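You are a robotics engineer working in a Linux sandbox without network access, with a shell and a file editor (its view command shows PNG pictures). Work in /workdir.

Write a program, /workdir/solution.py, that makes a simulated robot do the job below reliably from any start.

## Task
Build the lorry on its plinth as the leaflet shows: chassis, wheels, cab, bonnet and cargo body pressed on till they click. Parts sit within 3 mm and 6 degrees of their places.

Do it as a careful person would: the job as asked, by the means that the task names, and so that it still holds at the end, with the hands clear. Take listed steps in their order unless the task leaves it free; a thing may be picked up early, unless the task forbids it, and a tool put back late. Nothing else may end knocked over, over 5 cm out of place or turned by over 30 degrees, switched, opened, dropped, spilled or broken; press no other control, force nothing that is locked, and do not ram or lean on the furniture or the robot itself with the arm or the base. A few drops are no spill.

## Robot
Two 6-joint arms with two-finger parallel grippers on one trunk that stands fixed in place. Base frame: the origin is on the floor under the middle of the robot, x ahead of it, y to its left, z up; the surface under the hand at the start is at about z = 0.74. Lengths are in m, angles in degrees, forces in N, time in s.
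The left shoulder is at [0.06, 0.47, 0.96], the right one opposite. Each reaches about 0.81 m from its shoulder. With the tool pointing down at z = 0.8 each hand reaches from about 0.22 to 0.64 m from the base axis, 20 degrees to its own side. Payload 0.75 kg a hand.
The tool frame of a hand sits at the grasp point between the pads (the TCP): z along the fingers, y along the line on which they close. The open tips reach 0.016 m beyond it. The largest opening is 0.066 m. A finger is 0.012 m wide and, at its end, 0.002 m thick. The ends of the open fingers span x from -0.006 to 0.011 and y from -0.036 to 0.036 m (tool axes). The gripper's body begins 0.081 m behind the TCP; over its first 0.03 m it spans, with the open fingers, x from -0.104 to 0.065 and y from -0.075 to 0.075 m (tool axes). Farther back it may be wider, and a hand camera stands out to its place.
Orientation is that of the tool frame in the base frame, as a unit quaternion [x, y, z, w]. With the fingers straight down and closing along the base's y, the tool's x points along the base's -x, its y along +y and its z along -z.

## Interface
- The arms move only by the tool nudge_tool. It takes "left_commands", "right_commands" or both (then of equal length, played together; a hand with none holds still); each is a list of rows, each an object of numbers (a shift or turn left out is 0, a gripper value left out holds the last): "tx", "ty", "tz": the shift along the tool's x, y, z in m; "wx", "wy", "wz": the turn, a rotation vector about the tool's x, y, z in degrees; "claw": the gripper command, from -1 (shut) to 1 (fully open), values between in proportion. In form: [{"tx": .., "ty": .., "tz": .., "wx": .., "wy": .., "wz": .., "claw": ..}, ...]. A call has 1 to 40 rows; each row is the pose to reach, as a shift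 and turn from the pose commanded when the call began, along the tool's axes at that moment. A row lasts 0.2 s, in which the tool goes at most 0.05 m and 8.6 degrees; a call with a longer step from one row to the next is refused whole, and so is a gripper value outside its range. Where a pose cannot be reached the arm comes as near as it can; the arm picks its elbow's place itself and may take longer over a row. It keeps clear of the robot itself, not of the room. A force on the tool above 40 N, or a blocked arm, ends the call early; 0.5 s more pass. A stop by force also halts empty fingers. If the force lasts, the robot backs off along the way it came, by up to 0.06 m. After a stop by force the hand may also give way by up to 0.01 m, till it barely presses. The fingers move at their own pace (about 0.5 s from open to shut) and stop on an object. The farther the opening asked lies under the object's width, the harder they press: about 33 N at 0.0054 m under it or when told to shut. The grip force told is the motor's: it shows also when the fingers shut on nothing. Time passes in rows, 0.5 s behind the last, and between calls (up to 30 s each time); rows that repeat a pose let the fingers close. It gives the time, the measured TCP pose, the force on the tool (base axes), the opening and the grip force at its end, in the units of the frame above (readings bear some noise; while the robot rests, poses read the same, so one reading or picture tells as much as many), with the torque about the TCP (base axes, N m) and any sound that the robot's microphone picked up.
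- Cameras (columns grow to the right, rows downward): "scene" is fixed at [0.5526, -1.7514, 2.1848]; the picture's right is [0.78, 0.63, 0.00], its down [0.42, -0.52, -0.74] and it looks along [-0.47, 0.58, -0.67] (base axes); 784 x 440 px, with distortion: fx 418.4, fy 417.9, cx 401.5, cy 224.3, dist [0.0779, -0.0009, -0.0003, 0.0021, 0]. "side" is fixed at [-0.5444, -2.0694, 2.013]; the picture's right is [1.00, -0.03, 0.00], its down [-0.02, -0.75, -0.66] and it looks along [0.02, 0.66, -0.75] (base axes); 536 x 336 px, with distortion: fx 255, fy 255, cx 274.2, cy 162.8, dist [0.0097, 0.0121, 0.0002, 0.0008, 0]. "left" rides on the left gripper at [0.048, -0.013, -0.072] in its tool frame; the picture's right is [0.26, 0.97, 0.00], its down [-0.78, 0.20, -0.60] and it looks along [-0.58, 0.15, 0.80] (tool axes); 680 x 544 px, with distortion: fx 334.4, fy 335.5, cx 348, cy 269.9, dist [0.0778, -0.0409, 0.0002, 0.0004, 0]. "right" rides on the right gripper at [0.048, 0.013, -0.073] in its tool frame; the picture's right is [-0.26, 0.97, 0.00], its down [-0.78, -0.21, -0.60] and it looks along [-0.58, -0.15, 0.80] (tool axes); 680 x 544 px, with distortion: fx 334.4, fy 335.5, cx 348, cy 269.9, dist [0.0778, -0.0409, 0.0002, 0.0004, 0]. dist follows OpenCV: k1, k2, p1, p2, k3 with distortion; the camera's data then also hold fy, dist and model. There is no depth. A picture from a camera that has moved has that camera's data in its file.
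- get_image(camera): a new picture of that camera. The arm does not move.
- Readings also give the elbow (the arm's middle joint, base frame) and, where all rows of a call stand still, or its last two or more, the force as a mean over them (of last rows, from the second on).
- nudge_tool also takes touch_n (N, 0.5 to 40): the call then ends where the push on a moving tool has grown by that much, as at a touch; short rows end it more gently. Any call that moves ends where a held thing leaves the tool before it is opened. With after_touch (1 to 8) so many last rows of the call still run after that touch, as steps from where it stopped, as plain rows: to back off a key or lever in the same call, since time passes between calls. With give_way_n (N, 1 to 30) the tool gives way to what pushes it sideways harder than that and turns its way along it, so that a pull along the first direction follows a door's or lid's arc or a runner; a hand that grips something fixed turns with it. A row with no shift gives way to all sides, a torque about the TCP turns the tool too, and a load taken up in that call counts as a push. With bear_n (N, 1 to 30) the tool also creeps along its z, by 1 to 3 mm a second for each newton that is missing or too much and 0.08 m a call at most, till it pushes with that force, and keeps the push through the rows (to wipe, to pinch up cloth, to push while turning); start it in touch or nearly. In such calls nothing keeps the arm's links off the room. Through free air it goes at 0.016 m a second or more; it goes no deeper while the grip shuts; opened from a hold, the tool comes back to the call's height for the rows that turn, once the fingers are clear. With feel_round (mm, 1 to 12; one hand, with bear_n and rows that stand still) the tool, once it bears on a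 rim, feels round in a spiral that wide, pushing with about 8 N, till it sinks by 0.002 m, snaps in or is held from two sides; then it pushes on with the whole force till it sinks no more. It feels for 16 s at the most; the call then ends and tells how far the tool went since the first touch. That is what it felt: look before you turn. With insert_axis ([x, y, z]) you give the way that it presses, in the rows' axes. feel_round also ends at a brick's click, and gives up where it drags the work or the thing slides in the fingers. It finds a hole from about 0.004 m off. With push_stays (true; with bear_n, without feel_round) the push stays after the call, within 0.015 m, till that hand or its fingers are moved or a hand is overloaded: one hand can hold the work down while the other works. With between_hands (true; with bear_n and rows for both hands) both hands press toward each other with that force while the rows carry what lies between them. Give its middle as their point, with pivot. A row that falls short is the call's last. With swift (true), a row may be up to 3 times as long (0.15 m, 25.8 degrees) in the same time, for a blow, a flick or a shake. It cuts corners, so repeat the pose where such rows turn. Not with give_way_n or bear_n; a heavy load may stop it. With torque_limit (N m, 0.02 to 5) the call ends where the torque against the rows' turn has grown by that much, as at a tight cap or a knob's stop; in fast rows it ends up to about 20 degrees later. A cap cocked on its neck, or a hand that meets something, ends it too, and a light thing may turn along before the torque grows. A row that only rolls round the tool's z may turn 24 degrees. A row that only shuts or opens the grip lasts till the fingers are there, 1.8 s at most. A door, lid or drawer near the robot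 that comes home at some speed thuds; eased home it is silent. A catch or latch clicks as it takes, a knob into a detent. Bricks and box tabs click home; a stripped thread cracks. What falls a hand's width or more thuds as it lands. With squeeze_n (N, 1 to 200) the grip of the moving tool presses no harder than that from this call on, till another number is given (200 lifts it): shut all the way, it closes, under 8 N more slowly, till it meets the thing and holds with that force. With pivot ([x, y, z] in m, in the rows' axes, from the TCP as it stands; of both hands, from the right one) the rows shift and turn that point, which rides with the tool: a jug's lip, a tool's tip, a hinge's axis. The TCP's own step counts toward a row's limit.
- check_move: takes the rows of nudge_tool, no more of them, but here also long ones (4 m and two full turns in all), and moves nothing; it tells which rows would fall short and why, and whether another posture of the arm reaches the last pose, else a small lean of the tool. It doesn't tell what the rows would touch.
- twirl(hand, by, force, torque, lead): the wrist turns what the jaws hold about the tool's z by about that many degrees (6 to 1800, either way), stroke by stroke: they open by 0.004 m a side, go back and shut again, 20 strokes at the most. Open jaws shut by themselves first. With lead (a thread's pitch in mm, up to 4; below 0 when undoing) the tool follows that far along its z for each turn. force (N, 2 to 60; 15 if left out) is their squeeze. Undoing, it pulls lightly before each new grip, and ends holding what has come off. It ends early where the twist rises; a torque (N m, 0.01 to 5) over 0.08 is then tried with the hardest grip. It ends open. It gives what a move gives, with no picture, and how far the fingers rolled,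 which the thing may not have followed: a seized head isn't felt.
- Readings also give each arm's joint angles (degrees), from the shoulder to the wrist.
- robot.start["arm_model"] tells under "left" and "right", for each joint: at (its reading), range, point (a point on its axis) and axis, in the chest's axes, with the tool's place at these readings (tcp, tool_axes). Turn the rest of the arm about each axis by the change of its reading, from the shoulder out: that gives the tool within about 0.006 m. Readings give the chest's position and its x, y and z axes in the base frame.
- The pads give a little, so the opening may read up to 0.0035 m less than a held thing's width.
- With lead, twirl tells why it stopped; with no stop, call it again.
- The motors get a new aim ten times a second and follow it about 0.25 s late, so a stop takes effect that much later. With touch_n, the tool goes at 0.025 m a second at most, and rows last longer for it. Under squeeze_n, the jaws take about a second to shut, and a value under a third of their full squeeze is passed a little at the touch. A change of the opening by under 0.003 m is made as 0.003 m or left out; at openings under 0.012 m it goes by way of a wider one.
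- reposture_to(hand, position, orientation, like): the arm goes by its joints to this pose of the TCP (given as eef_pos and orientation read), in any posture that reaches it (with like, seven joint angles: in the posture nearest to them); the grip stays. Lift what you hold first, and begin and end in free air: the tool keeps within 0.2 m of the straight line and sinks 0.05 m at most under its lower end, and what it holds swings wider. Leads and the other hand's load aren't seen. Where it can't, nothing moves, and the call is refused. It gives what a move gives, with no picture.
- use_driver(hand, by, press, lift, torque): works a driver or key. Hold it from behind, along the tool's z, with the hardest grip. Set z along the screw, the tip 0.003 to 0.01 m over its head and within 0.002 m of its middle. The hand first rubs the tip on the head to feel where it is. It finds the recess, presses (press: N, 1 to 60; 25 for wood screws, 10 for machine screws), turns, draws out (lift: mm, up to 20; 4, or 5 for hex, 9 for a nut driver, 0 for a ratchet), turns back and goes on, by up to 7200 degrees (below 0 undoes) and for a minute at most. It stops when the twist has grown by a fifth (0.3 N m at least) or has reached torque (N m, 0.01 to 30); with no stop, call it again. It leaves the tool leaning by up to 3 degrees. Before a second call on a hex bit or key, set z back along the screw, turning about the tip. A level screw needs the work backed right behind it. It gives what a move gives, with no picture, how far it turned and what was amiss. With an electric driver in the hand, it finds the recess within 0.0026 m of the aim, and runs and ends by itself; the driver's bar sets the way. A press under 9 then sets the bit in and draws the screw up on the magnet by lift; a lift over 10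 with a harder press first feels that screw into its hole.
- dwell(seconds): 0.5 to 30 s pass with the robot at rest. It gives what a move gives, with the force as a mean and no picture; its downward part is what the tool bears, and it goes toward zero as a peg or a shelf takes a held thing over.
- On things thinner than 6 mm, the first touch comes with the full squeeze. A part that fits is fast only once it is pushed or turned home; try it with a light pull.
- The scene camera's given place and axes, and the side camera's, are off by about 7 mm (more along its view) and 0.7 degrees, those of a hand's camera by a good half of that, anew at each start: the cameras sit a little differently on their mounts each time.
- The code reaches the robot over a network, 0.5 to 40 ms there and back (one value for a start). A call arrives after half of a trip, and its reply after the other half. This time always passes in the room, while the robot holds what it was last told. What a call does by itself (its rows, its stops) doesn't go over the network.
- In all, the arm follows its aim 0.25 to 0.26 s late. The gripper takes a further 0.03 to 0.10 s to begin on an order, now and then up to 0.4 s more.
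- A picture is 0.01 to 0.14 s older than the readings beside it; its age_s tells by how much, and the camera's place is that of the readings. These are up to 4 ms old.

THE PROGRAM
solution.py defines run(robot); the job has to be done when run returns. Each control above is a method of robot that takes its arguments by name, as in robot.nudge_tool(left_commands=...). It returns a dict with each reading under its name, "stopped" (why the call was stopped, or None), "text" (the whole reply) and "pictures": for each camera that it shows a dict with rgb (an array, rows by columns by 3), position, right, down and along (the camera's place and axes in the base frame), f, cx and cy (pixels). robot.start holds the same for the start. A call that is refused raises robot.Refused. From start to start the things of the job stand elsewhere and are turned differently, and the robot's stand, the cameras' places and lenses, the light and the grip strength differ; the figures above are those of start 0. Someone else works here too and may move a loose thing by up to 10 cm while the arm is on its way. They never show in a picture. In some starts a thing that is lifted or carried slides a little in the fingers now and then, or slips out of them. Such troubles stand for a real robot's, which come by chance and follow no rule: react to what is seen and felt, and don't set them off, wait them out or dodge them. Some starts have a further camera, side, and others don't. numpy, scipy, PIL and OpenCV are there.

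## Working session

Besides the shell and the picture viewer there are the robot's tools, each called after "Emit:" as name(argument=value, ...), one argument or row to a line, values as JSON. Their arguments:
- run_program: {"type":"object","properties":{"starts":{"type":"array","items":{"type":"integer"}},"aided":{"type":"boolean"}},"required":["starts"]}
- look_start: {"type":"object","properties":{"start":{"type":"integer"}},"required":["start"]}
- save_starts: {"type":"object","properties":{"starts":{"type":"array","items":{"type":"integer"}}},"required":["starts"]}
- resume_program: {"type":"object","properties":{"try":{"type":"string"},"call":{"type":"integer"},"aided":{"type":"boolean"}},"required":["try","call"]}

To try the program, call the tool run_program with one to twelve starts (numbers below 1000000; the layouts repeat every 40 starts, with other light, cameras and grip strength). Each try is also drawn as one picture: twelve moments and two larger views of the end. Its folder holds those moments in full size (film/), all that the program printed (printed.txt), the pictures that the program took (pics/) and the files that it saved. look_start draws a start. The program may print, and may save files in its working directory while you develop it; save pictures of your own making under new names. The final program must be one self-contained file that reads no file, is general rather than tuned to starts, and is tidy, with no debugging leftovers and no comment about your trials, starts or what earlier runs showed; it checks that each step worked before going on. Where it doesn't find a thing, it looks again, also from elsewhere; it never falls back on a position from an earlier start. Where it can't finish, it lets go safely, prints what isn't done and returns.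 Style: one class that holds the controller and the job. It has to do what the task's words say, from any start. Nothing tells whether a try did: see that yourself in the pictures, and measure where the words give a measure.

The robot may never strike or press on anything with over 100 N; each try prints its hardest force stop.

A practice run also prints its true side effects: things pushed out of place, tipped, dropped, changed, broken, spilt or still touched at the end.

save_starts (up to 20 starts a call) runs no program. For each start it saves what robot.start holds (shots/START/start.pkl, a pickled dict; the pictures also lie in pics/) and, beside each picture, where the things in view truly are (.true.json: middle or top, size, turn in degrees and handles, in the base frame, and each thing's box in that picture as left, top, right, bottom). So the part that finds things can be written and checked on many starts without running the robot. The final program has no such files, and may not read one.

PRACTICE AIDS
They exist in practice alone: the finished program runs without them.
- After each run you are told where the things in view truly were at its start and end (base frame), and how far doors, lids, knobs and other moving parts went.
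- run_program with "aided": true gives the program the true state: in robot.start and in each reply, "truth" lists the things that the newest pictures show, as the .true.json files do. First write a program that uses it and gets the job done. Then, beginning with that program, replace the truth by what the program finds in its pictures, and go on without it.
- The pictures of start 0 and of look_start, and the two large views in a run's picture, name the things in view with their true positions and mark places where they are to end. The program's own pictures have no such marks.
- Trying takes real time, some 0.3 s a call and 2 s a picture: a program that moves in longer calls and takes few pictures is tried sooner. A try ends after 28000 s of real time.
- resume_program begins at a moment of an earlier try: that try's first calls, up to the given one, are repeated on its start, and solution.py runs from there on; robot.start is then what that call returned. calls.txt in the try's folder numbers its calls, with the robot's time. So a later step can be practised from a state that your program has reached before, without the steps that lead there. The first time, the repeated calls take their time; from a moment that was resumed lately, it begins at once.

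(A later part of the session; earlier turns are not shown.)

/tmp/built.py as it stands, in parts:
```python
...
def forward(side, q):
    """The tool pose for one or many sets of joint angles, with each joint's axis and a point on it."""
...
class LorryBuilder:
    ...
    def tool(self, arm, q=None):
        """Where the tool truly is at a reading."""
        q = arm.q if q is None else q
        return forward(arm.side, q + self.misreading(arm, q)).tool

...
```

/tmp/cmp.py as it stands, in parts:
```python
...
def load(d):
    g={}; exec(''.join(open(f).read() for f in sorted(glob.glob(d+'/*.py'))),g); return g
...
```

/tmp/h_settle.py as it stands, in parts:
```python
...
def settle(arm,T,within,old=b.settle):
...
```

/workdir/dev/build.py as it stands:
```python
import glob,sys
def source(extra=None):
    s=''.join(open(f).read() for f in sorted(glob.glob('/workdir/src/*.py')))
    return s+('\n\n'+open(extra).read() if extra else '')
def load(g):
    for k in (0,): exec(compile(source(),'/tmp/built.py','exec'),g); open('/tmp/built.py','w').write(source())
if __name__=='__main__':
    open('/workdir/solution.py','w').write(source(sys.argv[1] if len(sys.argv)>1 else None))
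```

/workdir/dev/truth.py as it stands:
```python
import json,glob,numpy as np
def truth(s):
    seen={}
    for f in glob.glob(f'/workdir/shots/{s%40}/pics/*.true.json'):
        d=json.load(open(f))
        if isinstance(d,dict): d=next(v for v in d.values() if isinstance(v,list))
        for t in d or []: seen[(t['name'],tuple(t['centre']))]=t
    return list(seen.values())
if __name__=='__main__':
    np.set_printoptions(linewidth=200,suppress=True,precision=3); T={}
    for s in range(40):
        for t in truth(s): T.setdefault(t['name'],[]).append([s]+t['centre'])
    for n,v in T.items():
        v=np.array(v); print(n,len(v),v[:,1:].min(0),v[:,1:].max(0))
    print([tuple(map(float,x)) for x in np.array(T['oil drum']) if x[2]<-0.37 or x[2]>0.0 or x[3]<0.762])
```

```bash
cd /workdir; cat dev/snap.py; cat dev/rerun.py; cat dev/harness.py; cat dev/t_job.py
```

```text
"""offline: load a logged view (vNNN.pkl) with the state that the program had before it"""
from replay import *
_B={}
def load(folder,k):
    f=open(f'/workdir/runs/{folder}/views.pkl','rb')
    for _ in range(k): name,pic,snap,tag=pickle.load(f)
    files=sorted((p for p in glob.glob(f'/workdir/runs/{folder}/pics/*.png') if '/000_' not in p),key=lambda p:int(os.path.basename(p).split('_')[0]))
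    pic['rgb']=cv2.imread(files[k-1])[...,::-1].copy()
    class R:
        start=snap['reply']
        def dwell(s,seconds): return s.start
        def get_image(s,camera): return {'pictures':{camera:pic}}
    if 'b' not in _B: _B['b']=LorryBuilder(R())
    b=_B['b']; b.robot=R(); b.read(R.start); b.bodies=[]; b.covariance=np.eye(48)
    for a in b.arms: a.held=None
    for kind,T,found,parent in snap['bodies']:
        x=b.add_body(kind); x.T,x.found=T.copy(),found; parent=2 if parent=='plinth' else parent; x.fitted=isinstance(parent,int); x.sure=found
        x.parent=None if parent is None else b.bodies[parent] if isinstance(parent,int) else getattr(b,parent)
        if parent in('left','right'): x.parent.held=x
    b.mats,b.plinth,b.parts=b.bodies[:2],b.bodies[2] if len(b.bodies)>2 else None,b.bodies[3:]
    c=snap['cov']; c=c if len(c)==len(b.covariance) else np.insert(c,[18]*6+[36]*6,1e-6); b.covariance=np.float64(c); b.covariance=np.diag(b.covariance) if b.covariance.ndim==1 else b.covariance
    for a,c in zip(b.arms,snap['cal']): a.calibration=np.r_[c,np.zeros(24-len(c))]
    for _,T in b.furniture: T[:2,3]=b.mats[0].T[:2,3]
    arm=getattr(b,name)
    return b,arm,b.look([arm])[0],tag
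"""exact offline replay of a dev run: dev/py rerun.py folder hookfile  (hookfile defines hook(b), run before build)"""
import sys,os,glob,pickle
folder='/workdir/runs/'+sys.argv[1]
exec(compile(open(folder+'/solution.py').read(),folder+'/solution.py','exec'))
calls=pickle.load(open(folder+'/calls.pkl','rb'))
files=sorted((p for p in glob.glob(folder+'/pics/*.png') if '/000_' not in p),key=lambda p:int(os.path.basename(p).split('_')[0]))
vf=open(folder+'/views.pkl','rb')
class Replay:
    Refused=KeyError
    def __init__(s): s.k=s.p=0; s.dev=0
    def get_image(s,camera):
        name,pic,snap,tag=pickle.load(vf); assert name==camera
        pic['rgb']=cv2.imread(files[s.p])[...,::-1].copy(); s.p+=1
        return {'pictures':{camera:pic},'text':''}
    def __getattr__(s,name):
        def call(**k):
            if s.k>=len(calls): raise SystemExit
            n,nm,kk,r=calls[s.k]; s.k+=1
            assert nm==name,(n,nm,name)
            for h in('left_commands','right_commands'):
                if h in kk:
                    d=max(abs(kk[h][-1][a]-k[h][-1][a]) for a in('tx','ty','tz'))
                    if d>max(s.dev*2,2e-4): s.dev=d; print('DEVIATES',n,d,flush=True)
            return r
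        return call
import json
r=Replay(); st=dict(calls[0][3]); 
s0=int(sys.argv[1].split('start')[1])%40
st=pickle.load(open(f'/workdir/shots/{s0}/start.pkl','rb')) if not os.path.exists(folder+'/start.pkl') else pickle.load(open(folder+'/start.pkl','rb'))
r.start=st
os.makedirs('/tmp/re_'+sys.argv[1],exist_ok=True); os.chdir('/tmp/re_'+sys.argv[1])
cv2.imwrite=lambda *a:None
b=Dev(r); exec(open(sys.argv[2]).read())
try: b.build()
except (SystemExit,SystemError): pass
import pickle, time, traceback
np.set_printoptions(precision=1, suppress=True, linewidth=200)
LIMIT = 12
SUBSETS = {}
KNOWN = {0: [0.338, 0.436, 0.99, 0.289, -0.012, 1.015], 1: [0.318, 0.361, 1.042, 0.399, -0.593, 0.937], 2: [0.353, 0.457, 0.99, 0.287, 0.037, 0.95], 3: [0.296, 0.422, 1.044, 0.287, 0.032, 0.95], 4: [0.394, 0.38, 1.005, 0.287, -0.046, 1.061], 5: [0.332, 0.351, 1.034, 0.286, 0.044, 0.95], 6: [0.334, 0.299, 1.028, 0.354, -0.01, 0.984], 7: [0.36, 0.453, 1.079, 0.409, -0.558, 0.938], 8: [0.32, 0.417, 1.03, 0.403, -0.581, 0.94], 9: [0.319, 0.448, 1.01, 0.286, 0.045, 0.95], 10: [0.321, 0.36, 1.007, 0.289, 0.017, 0.951], 11: [0.359, 0.295, 1.022, 0.353, 0.004, 0.98], 12: [0.413, 0.41, 0.996, 0.406, -0.571, 0.941], 13: [0.381, 0.439, 1.038, 0.402, -0.585, 0.938], 14: [0.348, 0.454, 1.045, 0.401, -0.587, 0.937], 15: [0.458, 0.386, 0.984, 0.353, -0.032, 1.03], 16: [0.423, 0.389, 0.981, 0.396, -0.604, 0.987], 17: [0.381, 0.377, 1.025, 0.29, 0.007, 1.007], 18: [0.35, 0.328, 0.981, 0.29, -0.006, 1.003], 19: [0.35, 0.416, 1.077, 0.29, 0.005, 1.04], 20: [0.378, 0.359, 0.998, 0.29, -0.006, 1.056], 21: [0.348, 0.363, 1.007, 0.29, -0.016, 1.019], 22: [0.355, 0.449, 0.997, 0.287, 0.032, 0.95], 23: [0.371, 0.443, 0.976, 0.399, -0.594, 0.938], 24: [0.345, 0.346, 0.999, 0.396, -0.605, 0.975], 25: [0.371, 0.443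, 0.989, 0.29, 0.001, 0.999], 26: [0.393, 0.433, 1.038, 0.399, -0.592, 0.938], 27: [0.442, 0.385, 1.049, 0.29, 0.008, 1.037], 28: [0.396, 0.432, 1.023, 0.287, 0.035, 0.95], 29: [0.307, 0.331, 1.072, 0.289, 0.006, 0.951], 30: [0.358, 0.421, 1.019, 0.4, -0.592, 0.94], 31: [0.348, 0.471, 1.045, 0.289, 0.018, 0.95], 32: [0.368, 0.32, 1.018, 0.35, -0.056, 1.02], 33: [0.364, 0.316, 0.976, 0.399, -0.595, 0.981], 34: [0.334, 0.332, 1.02, 0.288, -0.028, 1.022], 35: [0.296, 0.345, 1.077, 0.394, -0.606, 0.942], 36: [0.444, 0.358, 1.024, 0.391, -0.616, 0.959], 37: [0.26, 0.4, 0.982, 0.41, -0.561, 0.962], 38: [0.401, 0.403, 1.036, 0.353, -0.028, 0.99], 39: [0.342, 0.346, 0.988, 0.29, 0.006, 1.049]}
class Logged:
    def __init__(s, robot, log): s.robot, s.log, s.start, s.Refused, s.n, s.t, s.calls, s.pictures, s.truth, s.last = robot, log, robot.start, robot.Refused, 0, 0, [], {}, {}, []
    def __getattr__(s, name):
        def call(**k):
            r = getattr(s.robot, name)(**k); s.n += 1
            if r.get('truth'): s.last = r['truth'] if isinstance(r['truth'], list) else next((v for v in r['truth'].values() if isinstance(v, list)), [])
            if name == 'get_image':
                s.pictures[k['camera']] = r['pictures'][k['camera']]
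                if 'heard' in r['text']: s.log('  #%d image %s' % (s.n, r['text']))
                return r
            s.t = r.get('time', s.t)
            hands = [h for h in ('left', 'right') if h + '_commands' in k or k.get('hand') == h]
            s.calls.append((s.n, name, k, {a: b for a, b in r.items() if a not in ('pictures', 'truth')}))
            if name == 'dwell' and 'heard' not in r['text']: return r
            if name == 'nudge_tool' and max(len(k.get(h + '_commands', [])) for h in hands) == 1 and 'heard' not in r['text'] and not r['stopped']: return r
            extra = [l for l in r['text'].splitlines() if not l.startswith(('time', 'left', 'right', 'chest'))]
            s.log('  #%d %s %s %s' % (s.n, name[:6], ' '.join('%s n%d %s F%s w%.1f g%.0f' % (h[0], len(k.get(h + '_commands', [])),
                  np.array([k[h + '_commands'][-1][a] * 1e3 for a in ('tx', 'ty', 'tz')]) if h + '_commands' in k else '', np.array(r[h + '_force']), r[h + '_gripper_width'] * 1e3, r[h + '_grip_force']) for h in hands),
                  {a: b for a, b in k.items() if a not in ('left_commands', 'right_commands', 'position', 'orientation', 'like', 'hand')} or '') + ' | '.join(extra))
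            return r
        return call
class Dev(LorryBuilder):
    def __init__(s, robot):
        s.file = open('log.txt', 'w'); s.k = 0; s.tag = 'survey'; s.store = open('views.pkl', 'wb'); s.servo = open('servo.pkl', 'wb')
        super().__init__(Logged(robot, s.write))
    def skips(s, index):
        p = np.r_[s.robot.start['left_eef_pos'], s.robot.start['right_eef_pos']]; k = min(KNOWN, key=lambda k: np.abs(p - KNOWN[k]).max())
        return index not in SUBSETS.get(k, range(20))
    def write(s, text): s.file.write(text + '\n'); s.file.flush()
    def note(s, text, v=None):
        s.write('%5.0f %s: %s %s' % (s.robot.t, s.tag, text, '' if v is None else '%s %s' % (v[:3] * 1e3, np.degrees(v[3:]))))
        if text.startswith(('before', 'crept', 'result')) and s.robot.last:
            out = []
            for b in (s.parts[int(s.tag.split()[0])], s.plinth):
                c = [x for x in s.robot.last if 'centre' in x and b.kind[:4].replace('tank', 'fuel') in x['name'].replace('cab roof', 'roof').replace('cab', 'cab ')]
                if c:
                    x = min(c, key=lambda x: np.linalg.norm(x['centre'] - s.middle(b))); out.append(((s.middle(b) - x['centre']) * 1e3, x.get('tilt')))
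            if len(out) == 2: s.write('        truth: est-true rel. plinth %s tilt %s (plinth %s)' % (out[0][0] - out[1][0], out[0][1], out[1][0]))
    def setback(s, e):
        s.setbacks = getattr(s, 'setbacks', 0) + 1
        s.note('SETBACK %r' % e); s.write(''.join(traceback.format_tb(e.__traceback__)[-4:]) if type(e) is not RuntimeError else '    at ' + '>'.join(f.name for f in traceback.extract_tb(e.__traceback__)))
        if s.setbacks >= LIMIT: raise SystemError('too many setbacks')
    def judge(s, body, fits, margin):
        super().judge(body, fits, margin)
        s.note('judge %s found %s sure %s at %s up %s | ' % (body.kind, body.found, body.sure, s.middle(body) * 1e3, np.round(body.T[2, :3] * 10)) + ' '.join('%.0f(c%.0f s%.2f n%d)' % (f.rating, f.colours, f.score, f.seen) for f in fits))
    def shove(s, slab, goal):
        s.note('shove ' + slab.kind, gap(slab.T, goal)); super().shove(slab, goal); s.note('shoved', gap(goal, slab.T))
    def snapshot(s):
        return dict(bodies=[(b.kind, b.T.copy(), b.found, None if b.parent is None else getattr(b.parent, 'name', None) or [x is b.parent for x in s.bodies].index(True)) for b in s.bodies],
                    cal=[a.calibration.copy() for a in s.arms], reply={k: v for k, v in s.reply.items() if k != 'pictures'}, cov=np.float32(s.covariance.diagonal()))
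    def trace(s, left, aside, load, keenness, stuck): s.traced.append((left * 1e3, np.linalg.norm(aside) * 1e3, load, keenness, stuck, *aside * 1e3))
    def creep(s, *a):
        s.traced = []
        try: super().creep(*a)
        finally:
            t = np.array(s.traced); pickle.dump((s.tag, s.robot.n, t), s.servo); s.servo.flush(); e = max(1, len(t) // 14)
            s.write('  creep e%.0f n%d (left/aside/press) ' % (a[-1] * 1e3, len(t)) + ' '.join('%.1f/%.1f/%.0f' % tuple(r[:3]) for r in t[::-1][::e][::-1]))
    def search(s, body, views):
        score, T = body.score, body.T; super().search(body, views); s.note('search %s from %.2f' % (body.kind, score), gap(T, body.T))
    def look(s, arms):
        views = super().look(arms)
        for view in views:
            s.k += 1; view.k = s.k; pic = dict(s.robot.pictures[view.arm.name]); pic['rgb'] = s.robot.n
            pickle.dump((view.arm.name, pic, s.snapshot(), s.tag), s.store); s.store.flush()
        return views
    def observe(s, arms, *a, **k):
        tools, held, plinth = [s.tool(arm) for arm in arms], arms[0].held, s.plinth.T; T = held and held.T
        views = super().observe(arms, *a, **k)
        for view in views:
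            items, owners = s.scene(view); im = np.ascontiguousarray((255 * np.clip(view.rgb / 255, 0, 1) ** 0.75).astype(np.uint8)[..., ::-1])
            e = outline(view, items, [i for i, o in enumerate(owners) if o is not None], 4.0)
            for (u, v), i in zip(e.uv, e.item): im[int(v + .5), int(u + .5)] = (0, 255, 255) if owners[i] is held else (255, 0, 255)
            cv2.putText(im, '%d %s' % (view.k, s.tag), (5, 535), 0, 0.7, (0, 255, 0), 2); cv2.imwrite('ov%03d.jpg' % view.k, im, [1, 85])
        mm = np.array([1e3] * 3 + [57.3] * 3)
        s.write('  look %s tool %s plinth %s ' % ([v.k for v in views], gap(tools[0], s.tool(arms[0]))[:3] * 1e3, (gap(plinth, s.plinth.T) * mm)[[0, 1, 5]])
                + ('hand %s ' % (gap(T @ inverse(T), held.T @ inverse(T)) * mm) if held else '') + ' '.join('%s:%.2f/%d' % (b.kind[:4], b.score, b.seen) for b in s.bodies if b.found and b.seen > 40 and (not b.fitted or b.score < 0.45)))
        return views
    def finish(s):
        pickle.dump(s.robot.calls, open('calls.pkl', 'wb'))
def run(robot):
    b = Dev(robot)
    try:
        b.build()
    except Exception:
        b.write(traceback.format_exc()); print(traceback.format_exc()[-300:])
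    b.finish()
```

```bash
cd /workdir; cat > /tmp/an_settle.py <<'EOF'
from replay import *
import sys
np.set_printoptions(precision=2, suppress=True, linewidth=220)
recs=[]
for s in sys.argv[1:]:
    f=open(f'/tmp/re_030_start{s}/settle.pkl','rb')
    while True:
        try: r=pickle.load(f)
        except Exception: break
        r['s']=s; recs.append(r)
print(len(recs))
res=[]
for r in recs:
    side=1 if r['arm']=='left' else -1
    G=forward(side,r['goal']).tool
    errs=[np.linalg.norm(forward(side,q).tool[:3,3]-G[:3,3])*1e3 for q in r['q']]
    res.append(errs[-1])
    if errs[-1]>2.5 or not r['free']:
        print(r['s'],r['n'],r['tag'],r['arm'],r['caller'],r['held'],np.array(errs),'vec',(forward(side,r['q'][-1]).tool[:3,3]-G[:3,3])*1e3,r['free'])
        for q,c,l in zip(r['q'],r['cmd'],r['lag']): print('      goal-q',r['goal']-q,' cmd-q',c-q)
print(np.percentile(res,[10,50,75,90,95,99]))
EOF
dev/py /tmp/an_settle.py 41 59 | tail -150
```

```text
290
41 46 0 chassis left clasp None [25.98  1.97  3.95] vec [-2.46  1.07 -2.9 ] False
      goal-q [ 0.33  3.61 -0.49 -1.32 -2.53  1.4 ]  cmd-q [ 0.37 -0.81 -0.66  0.01  0.2   0.27]
      goal-q [-0.08 -0.23  0.17 -0.14  0.22 -0.07]  cmd-q [ 0.02 -1.4  -0.15 -0.11  0.18 -0.02]
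      goal-q [ 0.01 -0.19 -0.28 -0.29 -0.03  0.34]  cmd-q [ 0.11 -1.38 -0.58 -0.29 -0.03  0.38]
41 270 2 wheel right touch None [31.22  3.49  3.67] vec [-1.41 -0.65 -3.32] False
      goal-q [ 0.02  3.09  0.62 -1.5  -3.67  2.42]  cmd-q [ 0.   -1.06 -0.58 -0.1  -0.21  0.33]
      goal-q [-0.03 -0.21 -0.26  0.31  0.25 -0.17]  cmd-q [-0.02 -1.55 -0.5   0.29  0.02 -0.2 ]
      goal-q [-0.03 -0.16 -0.3  -0.17  0.25  0.29]  cmd-q [-0.02 -1.53 -0.59 -0.14  0.06  0.23]
41 356 3 wheel left touch None [27.72  1.22  2.34  3.06  3.1 ] vec [ 0.16  0.07 -3.09] True
      goal-q [ 0.08  2.51  0.8   1.05 -2.71 -2.22]  cmd-q [ 0.02 -1.28 -0.99 -0.05  0.42  0.16]
      goal-q [ 0.09  0.13 -0.1   0.04 -0.14  0.08]  cmd-q [ 0.09 -1.29 -0.64  0.07 -0.06  0.09]
      goal-q [ 0.06 -0.43  0.47  0.19 -0.23 -0.26]  cmd-q [ 0.06 -1.82 -0.08  0.23 -0.16 -0.24]
      goal-q [-0.   -0.43  0.21 -0.09  0.17 -0.05]  cmd-q [ 0.   -1.88 -0.28 -0.05  0.19 -0.03]
      goal-q [-0.04 -0.37  0.17  0.19  0.1  -0.06]  cmd-q [-0.04 -1.89 -0.29  0.22  0.16 -0.04]
41 571 6 engine left line_up engine [10.71  1.59  1.65  1.84  2.57] vec [ 0.56  0.47 -2.46] True
      goal-q [ 0.61  2.05 -1.32 -1.12  0.87  0.41]  cmd-q [ 0.04 -1.26 -0.23  0.09  0.06  0.01]
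      goal-q [ 0.16 -0.27  0.18 -0.14 -0.16  0.04]  cmd-q [ 0.15 -1.55 -0.06 -0.12 -0.21  0.04]
      goal-q [ 0.15 -0.23  0.18  0.02 -0.1   0.33]  cmd-q [ 0.16 -1.54 -0.04  0.02 -0.17  0.33]
      goal-q [ 0.17 -0.22  0.22  0.03 -0.04  0.34]  cmd-q [ 0.21 -1.56  0.03  0.03 -0.13  0.34]
      goal-q [ 0.07 -0.22 -0.15  0.05  0.36 -0.09]  cmd-q [ 0.13 -1.59 -0.3   0.05  0.27 -0.03]
41 1025 10 seat left line_up seat [2.69 3.07 2.72 2.59 2.75] vec [1.65 2.17 0.3 ] True
      goal-q [-0.19 -0.48  0.81  0.55 -1.77 -1.47]  cmd-q [ 0.4  -0.44 -0.51  0.37 -0.41 -0.83]
      goal-q [ 0.24  0.17 -0.47  0.34  0.19 -0.41]  cmd-q [ 0.16 -1.32 -0.81  0.23  0.24 -0.43]
      goal-q [ 0.19  0.11 -0.2   0.04 -0.18 -0.32]  cmd-q [ 0.15 -1.35 -0.6  -0.02 -0.1  -0.39]
      goal-q [ 0.19  0.09 -0.18  0.06 -0.15 -0.6 ]  cmd-q [ 0.18 -1.36 -0.61  0.01 -0.1  -0.72]
      goal-q [ 0.26  0.11 -0.1  -0.06 -0.13 -0.23]  cmd-q [ 0.28 -1.33 -0.56 -0.11 -0.1  -0.42]
41 1128 10 seat left touch None [4.5  4.39 3.76] vec [ 1.42 -2.73  2.17] False
      goal-q [ 0.18  0.34  0.17 -0.09 -0.06  0.34]  cmd-q [ 0.12 -1.41 -0.67 -0.13  0.53  0.28]
      goal-q [-0.04 -0.12  0.9   0.1  -0.47  0.16]  cmd-q [-0.09 -1.49  0.24  0.12 -0.31  0.02]
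      goal-q [-0.04 -0.08  0.59 -0.17 -0.04  0.21]  cmd-q [-0.09 -1.46 -0.02 -0.15  0.11  0.1 ]
41 1171 10 seat left touch None [31.    2.78  3.96] vec [-0.47  0.04 -3.93] False
      goal-q [ 0.02  2.27  2.05  0.12 -4.15 -0.56]  cmd-q [-0.01 -1.51 -0.2  -0.13 -0.03  0.15]
      goal-q [ 0.04 -0.33  0.11  0.1  -0.2   0.24]  cmd-q [-0.01 -1.66 -0.4   0.09 -0.09  0.14]
      goal-q [-0.06 -0.32 -0.21  0.04  0.47 -0.23]  cmd-q [-0.11 -1.7  -0.7   0.05  0.54 -0.29]
41 1353 12 windscreen right clasp None [20.7   2.7   2.51  4.06] vec [-1.77 -0.53 -3.61] False
      goal-q [-0.1   1.78  1.6   5.14 -3.49 -5.33]  cmd-q [ 0.03 -1.85 -0.33  0.15  0.32 -0.14]
      goal-q [ 0.16 -0.46  0.68  0.17 -0.28 -0.25]  cmd-q [ 0.14 -1.74  0.12  0.35 -0.09 -0.28]
      goal-q [ 0.1  -0.4   0.28 -0.16  0.07  0.11]  cmd-q [ 0.1  -1.74 -0.23  0.05  0.22  0.04]
      goal-q [-0.03 -0.41  0.14  0.3  -0.37  0.  ]  cmd-q [-0.02 -1.81 -0.33  0.49 -0.21 -0.05]
41 1464 13 roof right line_up roof [15.74  4.79  1.32  1.78  4.74] vec [-1.23 -1.06 -4.45] False
      goal-q [-0.19  0.39  2.17 -0.29 -2.61 -0.4 ]  cmd-q [-0.22 -0.89 -1.03 -0.11  0.25  0.03]
      goal-q [-0.09 -0.22 -0.42 -0.03  0.25  0.09]  cmd-q [-0.15 -1.73 -1.02  0.02  0.38  0.11]
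      goal-q [ 0.08 -0.24  0.3  -0.06 -0.01 -0.06]  cmd-q [ 0.01 -1.78 -0.36 -0.02  0.15 -0.03]
      goal-q [ 0.01 -0.16  0.02  0.17 -0.01 -0.01]  cmd-q [-0.06 -1.74 -0.59  0.21  0.15  0.02]
      goal-q [-0.01 -0.11 -0.61 -0.13  0.27  0.14]  cmd-q [-0.08 -1.72 -1.22 -0.09  0.43  0.17]
41 1537 13 roof right line_up roof [17.03  7.89  2.52  4.79] vec [-2.15  0.58 -4.24] False
      goal-q [-0.26  1.08  1.1   0.1  -1.99 -0.66]  cmd-q [-0.17  0.23 -2.85 -0.04  1.4   0.11]
      goal-q [-0.25  0.6   0.23  0.04 -0.39 -0.33]  cmd-q [-0.24 -0.87 -0.24  0.05 -0.28 -0.23]
      goal-q [-0.19 -0.14  0.05  0.   -0.15 -0.14]  cmd-q [-0.22 -1.55 -0.39  0.01 -0.1  -0.09]
      goal-q [-0.18 -0.12 -0.57 -0.1   0.46 -0.15]  cmd-q [-0.23 -1.55 -1.   -0.09  0.48 -0.12]
41 1601 13 roof right line_up roof [16.91  4.2   6.4 ] vec [-1.29 -0.83 -6.22] False
      goal-q [-0.39 -0.42  4.03  0.61 -3.3  -0.93]  cmd-q [-0.08 -1.66  0.94 -0.14 -0.66 -0.07]
      goal-q [-0.01 -0.09 -0.59 -0.02  0.38  0.28]  cmd-q [-0.02 -1.57 -0.93 -0.03  0.37  0.32]
      goal-q [-0.09 -0.03 -1.07  0.07  0.7  -0.14]  cmd-q [-0.09 -1.53 -1.47  0.05  0.74 -0.05]
41 1672 13 roof right line_up roof [12.01  4.84  3.77] vec [-2.54  0.28 -2.78] False
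      goal-q [-0.45 -0.23  2.58  0.28 -2.   -0.69]  cmd-q [-0.3  -0.65 -0.92  0.24  0.48  0.01]
      goal-q [-0.27 -0.22 -0.3  -0.03  0.43  0.01]  cmd-q [-0.29 -1.57 -0.86  0.02  0.49  0.09]
      goal-q [-0.2  -0.05 -0.4  -0.04  0.12 -0.2 ]  cmd-q [-0.26 -1.43 -1.   -0.    0.24 -0.12]
41 1742 13 roof right line_up roof [9.45 1.39 3.99] vec [ 0.07 -0.87 -3.89] False
      goal-q [ 0.02  0.71  0.7   0.97 -1.35 -1.29]  cmd-q [ 0.06 -1.53 -0.6   0.17  0.03  0.19]
      goal-q [ 0.04  0.12 -0.36 -0.47  0.    0.73]  cmd-q [ 0.07 -1.36 -0.85 -0.42  0.06  0.87]
      goal-q [ 0.05 -0.31 -0.08  0.    0.    0.04]  cmd-q [ 0.08 -1.77 -0.64 -0.    0.06  0.24]
41 1857 14 tank left clasp None [20.74  1.66  4.17] vec [-2.65  0.01 -3.23] False
      goal-q [ 0.6   2.85 -1.03 -1.38 -1.76  1.33]  cmd-q [ 0.13 -1.47 -0.8   0.01  0.17 -0.02]
      goal-q [ 0.2  -0.16  0.23 -0.13 -0.13  0.12]  cmd-q [ 0.17 -1.38 -0.44  0.    0.16  0.18]
      goal-q [-0.09 -0.19 -0.29  0.22 -0.13 -0.39]  cmd-q [-0.09 -1.43 -0.92  0.32  0.15 -0.31]
41 1927 14 tank left line_up tank [15.09  2.03  1.41  1.02  2.86] vec [-0.78  0.46 -2.71] True
      goal-q [-0.73  1.82 -0.34  1.23 -0.35 -1.35]  cmd-q [-0.12 -1.13 -0.73  0.02  0.21 -0.12]
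      goal-q [-0.21 -0.2   0.25  0.11  0.14 -0.39]  cmd-q [-0.22 -1.56 -0.48  0.1   0.44 -0.35]
      goal-q [-0.01 -0.17  0.12 -0.17 -0.35  0.02]  cmd-q [-0.05 -1.57 -0.57 -0.17 -0.03  0.  ]
      goal-q [-0.03 -0.15  0.12  0.19 -0.01  0.01]  cmd-q [-0.07 -1.57 -0.56  0.16  0.26 -0.  ]
      goal-q [-0.03  0.03 -0.59 -0.    0.51  0.  ]  cmd-q [-0.07 -1.42 -1.24 -0.    0.77 -0.01]
41 1993 15 cargo left clasp None [21.79  2.63  4.65] vec [-0.66  2.35 -3.96] False
      goal-q [-0.62  2.57 -1.17  0.27 -1.33 -0.82]  cmd-q [-0.2  -1.28 -0.87  0.12  0.09 -0.51]
      goal-q [-0.01 -0.84  1.26 -0.25 -0.58  0.13]  cmd-q [-0.12 -2.22  0.28 -0.19 -0.29 -0.02]
      goal-q [-0.02  0.58 -1.92  0.18  1.05 -0.53]  cmd-q [-0.13 -0.87 -2.85  0.19  1.27 -0.67]
59 410 4 wheel right clasp None [23.34  2.9   4.3 ] vec [-2.03  1.14 -3.62] False
      goal-q [ 0.76  1.46  2.53  1.55 -4.38 -1.74]  cmd-q [-0.2  -0.93 -0.45  0.19  0.24 -0.34]
      goal-q [-0.22 -0.44  0.4  -0.16  0.01 -0.2 ]  cmd-q [-0.25 -1.52  0.16  0.09  0.02 -0.39]
      goal-q [-0.25 -0.42 -0.14  0.    0.21 -0.06]  cmd-q [-0.33 -1.55 -0.33  0.21  0.21 -0.29]
59 447 4 wheel right line_up wheel [12.55  2.72  3.37  3.24  3.4 ] vec [-0.37 -2.05 -2.69] False
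      goal-q [ 0.13  1.93 -2.01  0.8  -1.44 -0.25]  cmd-q [-0.09 -2.02  0.31 -0.11 -0.49  0.22]
      goal-q [ 0.12 -0.31  0.12  0.12  0.22  0.18]  cmd-q [-0.01 -1.79 -0.03  0.15  0.1  -0.  ]
      goal-q [ 0.06 -0.32  0.08  0.14 -0.1  -0.1 ]  cmd-q [-0.05 -1.85 -0.05  0.2  -0.2  -0.25]
      goal-q [ 0.09 -0.05 -0.53  0.3   0.61 -0.17]  cmd-q [-0.01 -1.64 -0.65  0.38  0.49 -0.35]
      goal-q [ 0.09  0.02 -0.49  0.01  0.2   0.15]  cmd-q [-0.01 -1.57 -0.6   0.14  0.14 -0.02]
59 1045 10 seat left line_up seat [3.95 4.13 3.07 2.82 2.77] vec [1.9  1.53 1.31] True
      goal-q [ 0.16 -0.29 -0.19  0.54 -0.15 -1.23]  cmd-q [ 0.19 -0.32  0.15 -0.18 -0.44  0.13]
      goal-q [ 0.35 -0.21 -0.15  0.11  0.08 -0.03]  cmd-q [ 0.23 -1.58 -0.4  -0.06  0.11 -0.1 ]
      goal-q [ 0.28  0.32 -0.15  0.11  0.14  0.09]  cmd-q [ 0.21 -1.07 -0.43 -0.05  0.18  0.03]
      goal-q [ 0.15 -0.03  0.41 -0.09 -0.67  0.04]  cmd-q [ 0.12 -1.38  0.12 -0.23 -0.63 -0.03]
      goal-q [ 0.11  0.02  0.08  0.43 -0.42 -0.32]  cmd-q [ 0.11 -1.32 -0.16  0.28 -0.43 -0.38]
59 1633 13 roof right clasp None [23.14  4.38  6.23] vec [-1.17 -1.17 -6.01] False
      goal-q [ 0.93  3.99 -4.   -0.33  0.03  1.17]  cmd-q [-0.   -1.79 -0.45  0.13  0.16 -0.02]
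      goal-q [-0.09 -0.85  0.91  0.16 -0.23 -0.42]  cmd-q [-0.16 -2.52  0.48  0.25 -0.21 -0.47]
      goal-q [ 0.07 -0.3  -0.57 -0.21  0.55  0.29]  cmd-q [ 0.   -2.02 -0.96 -0.11  0.56  0.18]
59 1652 13 roof right clasp None [22.39  5.87  1.84  4.47] vec [-1.27 -0.55 -4.25] False
      goal-q [ 0.98  3.14 -2.42 -0.26 -1.02  0.63]  cmd-q [-0.02 -2.17  0.07  0.19  0.03 -0.32]
      goal-q [0.14 0.07 0.64 0.21 0.03 0.09]  cmd-q [ 0.03 -1.7   0.26  0.28  0.06 -0.03]
      goal-q [ 0.04 -0.13  0.53  0.13 -0.27 -0.12]  cmd-q [-0.04 -1.89  0.2   0.24 -0.24 -0.23]
      goal-q [-0.05 -0.12 -0.55  0.06  0.45 -0.11]  cmd-q [-0.12 -1.87 -0.81  0.18  0.48 -0.22]
59 1672 13 roof right clasp None [28.1   6.61 12.68] vec [ -5.57  -3.98 -10.67] False
      goal-q [ 0.88  4.28 -3.44 -0.5  -0.66  0.81]  cmd-q [-0.15 -1.23 -0.28  0.3  -0.08 -0.26]
      goal-q [-0.    0.25 -1.57 -0.09  0.91  0.13]  cmd-q [-0.06 -1.31 -1.95  0.02  0.99 -0.01]
      goal-q [ 0.    0.25 -2.44  0.04  1.14  0.14]  cmd-q [-0.05 -1.27 -2.89  0.14  1.27  0.03]
59 1691 13 roof right clasp None [18.47  4.54  1.57  3.74] vec [-1.77 -0.32 -3.28] False
      goal-q [ 0.9   2.82 -2.6  -0.28 -1.18  0.72]  cmd-q [-0.11 -2.17 -0.41  0.16  0.18 -0.27]
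      goal-q [-0.06 -0.21 -0.29  0.16  0.05  0.07]  cmd-q [-0.2  -1.67 -0.87  0.23  0.32 -0.12]
      goal-q [-0.05 -0.16  0.04  0.01  0.08 -0.27]  cmd-q [-0.2  -1.65 -0.59  0.11  0.35 -0.44]
      goal-q [-0.08 -0.05 -0.5   0.02  0.3   0.19]  cmd-q [-0.22 -1.56 -1.12  0.12  0.57  0.02]
59 1713 13 roof right clasp None [24.37  1.74  4.67] vec [-1.6  -1.63 -4.07] False
      goal-q [ 0.96  4.12 -3.98 -0.35 -0.11  1.02]  cmd-q [-0.03 -1.39 -0.98 -0.01  0.46 -0.04]
      goal-q [ 0.1  -0.19  0.23  0.01  0.12  0.1 ]  cmd-q [-0.06 -1.67 -0.43  0.04  0.38  0.  ]
      goal-q [ 0.04 -0.19 -0.34  0.06  0.04  0.03]  cmd-q [-0.1  -1.69 -0.98  0.08  0.28 -0.05]
59 1818 14 tank left line_up tank [6.32 2.86 3.64] vec [ 1.44  1.29 -3.08] False
      goal-q [ 0.17 -0.71  2.15 -0.42 -3.04 -0.13]  cmd-q [-0.11 -2.   -0.14  0.36  0.08 -0.16]
      goal-q [-0.08 -0.45  0.26  0.03 -0.13  0.1 ]  cmd-q [-0.13 -2.1   0.15  0.19 -0.16 -0.01]
      goal-q [ 0.19 -0.38  0.1   0.08  0.11  0.08]  cmd-q [ 0.13 -2.08  0.02  0.25  0.06 -0.01]
59 2051 16 drum right line_up drum [17.23  1.53  3.16  4.09] vec [ 0.42 -0.29 -4.06] False
      goal-q [-0.25  0.71  1.71  0.67 -1.73 -0.52]  cmd-q [-0.3  -0.8  -0.96  0.05  0.41 -0.02]
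      goal-q [-0.01 -0.32  0.74  0.58 -0.26 -0.56]  cmd-q [-0.27 -1.79  0.21  0.6  -0.18 -0.74]
      goal-q [-0.01 -0.31  0.05  0.22  0.47 -0.02]  cmd-q [-0.26 -1.83 -0.42  0.3   0.51 -0.26]
      goal-q [-0.04 -0.27 -0.15  0.26  0.34 -0.42]  cmd-q [-0.29 -1.84 -0.62  0.38  0.44 -0.66]
59 2165 17 drum right clasp None [24.43  1.81  2.04  3.62] vec [-1.09 -2.42 -2.46] False
      goal-q [ 1.22  3.69 -2.79  1.72 -1.4  -1.19]  cmd-q [-0.01 -1.42 -0.3   0.05 -0.02 -0.09]
      goal-q [ 0.18 -0.02  0.19  0.18 -0.25 -0.13]  cmd-q [-0.06 -1.37 -0.24  0.33 -0.1  -0.36]
      goal-q [ 0.17 -0.02  0.1  -0.51  0.09  0.69]  cmd-q [-0.04 -1.37 -0.32 -0.33  0.2   0.44]
      goal-q [ 0.09  0.01 -0.37  0.34 -0.    0.11]  cmd-q [-0.1  -1.34 -0.76  0.46  0.12 -0.08]
59 2192 17 drum right clasp None [19.33  1.91  2.51  5.54] vec [-2.79 -0.18 -4.78] False
      goal-q [ 0.83  3.32 -3.25 -0.08 -0.19  0.5 ]  cmd-q [-0.24 -1.35 -0.62 -0.12  0.36  0.08]
      goal-q [-0.1  -0.26  0.24  0.46  0.21 -0.4 ]  cmd-q [-0.26 -1.56 -0.42  0.52  0.46 -0.5 ]
      goal-q [-0.13 -0.28  0.06  0.04  0.38  0.08]  cmd-q [-0.3  -1.6  -0.57  0.11  0.65 -0.09]
      goal-q [-0.14 -0.26 -0.45 -0.31  0.32  0.48]  cmd-q [-0.33 -1.62 -1.07 -0.23  0.65  0.32]
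[0.53 1.03 1.37 2.35 3.96 5.62]
```

```bash
cd /workdir; sed -n 1,150p src/e_state.py
```

```text
# ---------------------------------------------------------------- the controller and the job

# How far an arm may be off: its joints' zeros, their sag, its camera's seat, and its joints in the present posture.
CALIBRATION = np.radians([1.5, 1, 1, 2.5, 2, 2.5] + [0.01, 0.5, 0.5, 0.3, 0.3, 0.01]
                         + [0.17] * 3 + [0.4] * 3 + [0.12] * 6)
VIEW_NOISE = np.array([0.0003] * 3 + [0.001] * 3)
# How a part slips in the fingers, a slab slides and a part tumbles: millimetres and degrees.
SLIP, SLIDE, TUMBLE = np.array([[[4, 0.4, 4], [2, 16, 2]], [[10, 10, 0.1], [0.02, 0.02, 3]], [[3, 3, 3], [8, 8, 8]]])
GOOD_FIT = 0.45
WIDE_FIT = ((20, (10, 6, 4)), (9, (3, 2)), (4, (1.4, 1)))
WIDEST_FIT = ((32, (18, 12, 8)),) + WIDE_FIT
FINE_FIT = ((10, (5, 3, 2)), (4, (1.4, 1)))
# Views of the left mat, mirrored for the right one: offset, direction, distance and the wrist's spin.
MAT_VIEWS = [((0, 0, 0), (0.4, 0, -1), 0.44, 0), ((0, 0, 0), (0.3, -0.4, -1), 0.38, 100),
             ((0, 0.02, 0), (0.35, 0.2, -1), 0.38, -100), ((0.07, 0.05, 0), (0.35, 0, -1), 0.29, 0),
             ((-0.07, 0.04, 0), (-0.1, 0, -1), 0.29, 0), ((0, -0.23, 0), (0.35, -0.55, -1), 0.38, 40)]
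LARGE = 0.09
# Rounds of a search by colours: how many points of a part count, how many poses are kept and how far they are varied.
SIFTINGS = [(30, 120, 0.12), (60, 60, 0.06), (60, 30, 0.03), (150, 16, 0.015), (150, 12, 0.008)]
HOVER, LIFT, PICK_PLAY, DROP_PLAY, BLOCKED = 0.045, 0.03, 0.005, 0.0, 0.0035
REGRASP_COST, HANDOVER_COST, EASY_MEETING, AWKWARD = 7, 3, 4, 5
# The plinth is towed before the cab covers the chassis, and no nearer than the seats allow. Before these steps:
# how far the left arm may have to stretch to the rear axle, and how far the plinth may come forward of the mats.
TOWS, NEAREST_STATION = {1: (0.675, 0.08), 4: (0.578, 0.11), 7: (0.578, 0.133)}, 0.38
# Pushing it back: the bumper's edge, the fingers' edge and opening, and how far it can go sideways for each metre.
BUMPER, FINGER_EDGE, PUSHING_WIDTH, SIDEWAYS = (-0.144, 0, 0.0228), np.array([0.0105, 0, 0.0057]), 0.06, 0.13
# Views of one spot: direction, mirrored for the right arm, and the wrist's spin.
SPOT_VIEWS = [((0.35, 0, -1), 0), ((0.2, -0.6, -1), 100), ((-0.1, 0.45, -1), -100)]
CLICK_FORCES, BRACE_FORCES = (8, 14, 19, 24, 28, 32, 32), (8, 16, 22, 25)
# In newtons: the squeeze on a mat's edges, the drag of a mat and of the plinth, and the downward push in towing.
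SQUEEZE, DRAGS, BEARING = 17, (7.5, 14), 8
# How far the command may run ahead of a creeping hand: along its way, at the mouth of a hole, and sideways.
LEADS = 0.007, 0.003, 0.007
PARK = np.array([0, -22, 118, 0, 80, 0.0])


class LorryBuilder:
    """Finds the parts with the hand cameras, and fits them one by one in the leaflet's order."""

    def __init__(self, robot):
        self.robot = robot
        self.forms = {kind: shape(solids) for kind, solids in kit_solids().items()}
        self.forms.update(blade=shape(finger_solids()[:1]), knuckle=shape(finger_solids()[1:], 0.1),
                          hand=shape(hand_solids(), 9),
                          forearm=shape([box(span(45), span(45), (0, 300), 'finger')], 9))
        for name, side in (('left', 1), ('right', -1)):
            self.forms[name + ' mat'] = shape(mat_solids(side))
            self.forms[name + ' stands'] = shape(mat_solids(side)[1:], 9)
        self.platform = shape([box((-400, 180), span(600), (600, 840), 'finger')], 9), np.eye(4)
        self.furniture = [(shape(solids, 9), pose((0.34, 0.32, TABLE))) for solids in furniture_solids()]
        self.table = self.furniture[0]
        self.finger_skin = np.vstack([skin(finger_solids()[:1], 3.5), skin(finger_solids()[1:], 10)])
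        self.hand_skin = skin(hand_solids(), 14)
        self.hand_corners = (points := self.hand_balls(0.01)[0])[ConvexHull(points).vertices]
        for kind in PINCHES:
            form = self.forms[kind]
            form.aspects, form.rests, form.grasps = aspects(form), rests(form, kind in ROUND), self.grasps(kind)
        self.covariance = np.diag(np.tile(CALIBRATION, 2) ** 2)
        self.pokes = downward_turns()
        self.bodies, self.mats, self.parts, self.plinth = [], [], [], None
        self.snaps, self.pops, self.sprung, self.undone = 0, 0, np.zeros((2, 3)), []
        self.random = np.random.default_rng(0)
        self.scatter = np.vstack([np.zeros(3), self.random.normal(size=(400, 3))])
        self.arms = self.left, self.right = [
            Record(name=name, side=side, slot=slot, calibration=np.zeros(24), mount=camera_mount(side), command=None,
                   lag=np.array([[-0.15, -1.5, -0.45, -0.1, -0.3, -0.2], [0.15, -0.05, 0.4, 0.1, 0.2, 0.2]]),
                   q=PARK, parent=None, claw=1.0, held=None, grip=0.0, adrift=True)
            for name, side, slot in (('left', 1, 0), ('right', -1, 24))]
        for arm in self.arms:
            tools = offering_poses()
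            costs = self.awkwardness(arm, tools, 0 * Z) + 8 * (tools[:, 2, 3] - tools[0, 2, 3])
            arm.offers = tools[costs < 6], costs[costs < 6]
        self.read(robot.start)

    # ------------------------------------------------------------ what is known: arms, cameras and bodies

    def read(self, reply):
        self.reply = reply
        for arm in self.arms:
            turned = Rotation.from_quat(reply[arm.name + '_orientation']).as_matrix()
            arm.reading = pose(reply[arm.name + '_eef_pos'], turned)
            q = fused(arm.side, arm.reading, np.delete(reply[arm.name + '_joint angles'], 2) - JOINT_ZERO)
            self.fade(arm, np.linalg.norm(q - arm.q))
            arm.q, arm.width, arm.force = q, reply[arm.name + '_gripper_width'], np.array(reply[arm.name + '_force'])
        for sound in re.findall(r'heard:.*', reply['text']):
            self.snaps += sound.count('snap') + sound.count('click')
            self.pops += sound.count('pop')
            if 'pop' in sound:
                self.sprung = np.array([apply(self.tool(arm), PINCH_POINT) for arm in self.arms])

    def fade(self, arm, degrees):
        """Forgets an arm's error in its last posture as it moves away from that."""
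        k, kept = arm.slot + np.arange(18, 24), np.exp(-degrees / 60)
        arm.calibration[18:] *= kept
        self.covariance[k] *= kept
        self.covariance[:, k] *= kept
        self.covariance[k, k] += (1 - kept ** 2) * CALIBRATION[18:] ** 2

    @staticmethod
    def fail(reason):
        raise RuntimeError(reason)

    def other(self, arm):
        return self.right if arm is self.left else self.left

    def misreading(self, arm, q):
        zero, sag, _, present = np.degrees(arm.calibration).reshape(4, 6)
        return zero + sag * gravity_load(arm.side, q) + present

    def tool(self, arm, q=None):
        """Where the tool truly is at a reading."""
        q = arm.q if q is None else q
        return forward(arm.side, q + self.misreading(arm, q)).tool

    def joints(self, arm, T):
        """The reading at which the tool truly is at T."""
        q = joints_for(arm.side, T)
        return q - self.misreading(arm, q)

    def add_body(self, kind):
        body = Record(kind=kind, form=self.forms[kind], slot=len(self.covariance), parent=None, T=np.eye(4),
                      found=False, hidden=False, sure=False, fitted=False, clicked=False, refused=False,
                      slid=False, score=0.0, seen=0, presses=0, shunned=0.0, home=None)
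        self.covariance = block_diag(self.covariance, np.eye(6))
        self.bodies.append(body)
        return body

    def doubt(self, body, millimetres, degrees):
        """Restarts a body's uncertainty, in its parent's axes."""
        k = slice(body.slot, body.slot + 6)
        self.covariance[k], self.covariance[:, k] = 0, 0
        self.covariance[k, k] = np.diag(np.r_[np.ones(3) * millimetres / 1000, np.radians(np.ones(3) * degrees)] ** 2)

    def shake(self, body, millimetres, degrees):
        """Adds to a body's uncertainty."""
        k = np.arange(6) + body.slot
        self.covariance[k, k] += np.r_[np.ones(3) * millimetres / 1000, np.radians(np.ones(3) * degrees)] ** 2

    def where(self, thing):
        """The pose of a body, or of an arm's tool."""
        if not hasattr(thing, 'form'):
            return self.tool(thing)
        return thing.T if thing.parent is None else self.where(thing.parent) @ thing.T

    def rides(self, thing, carrier):
        return thing is not None and (thing is carrier or self.rides(thing.parent, carrier))

    def middle(self, body):
```

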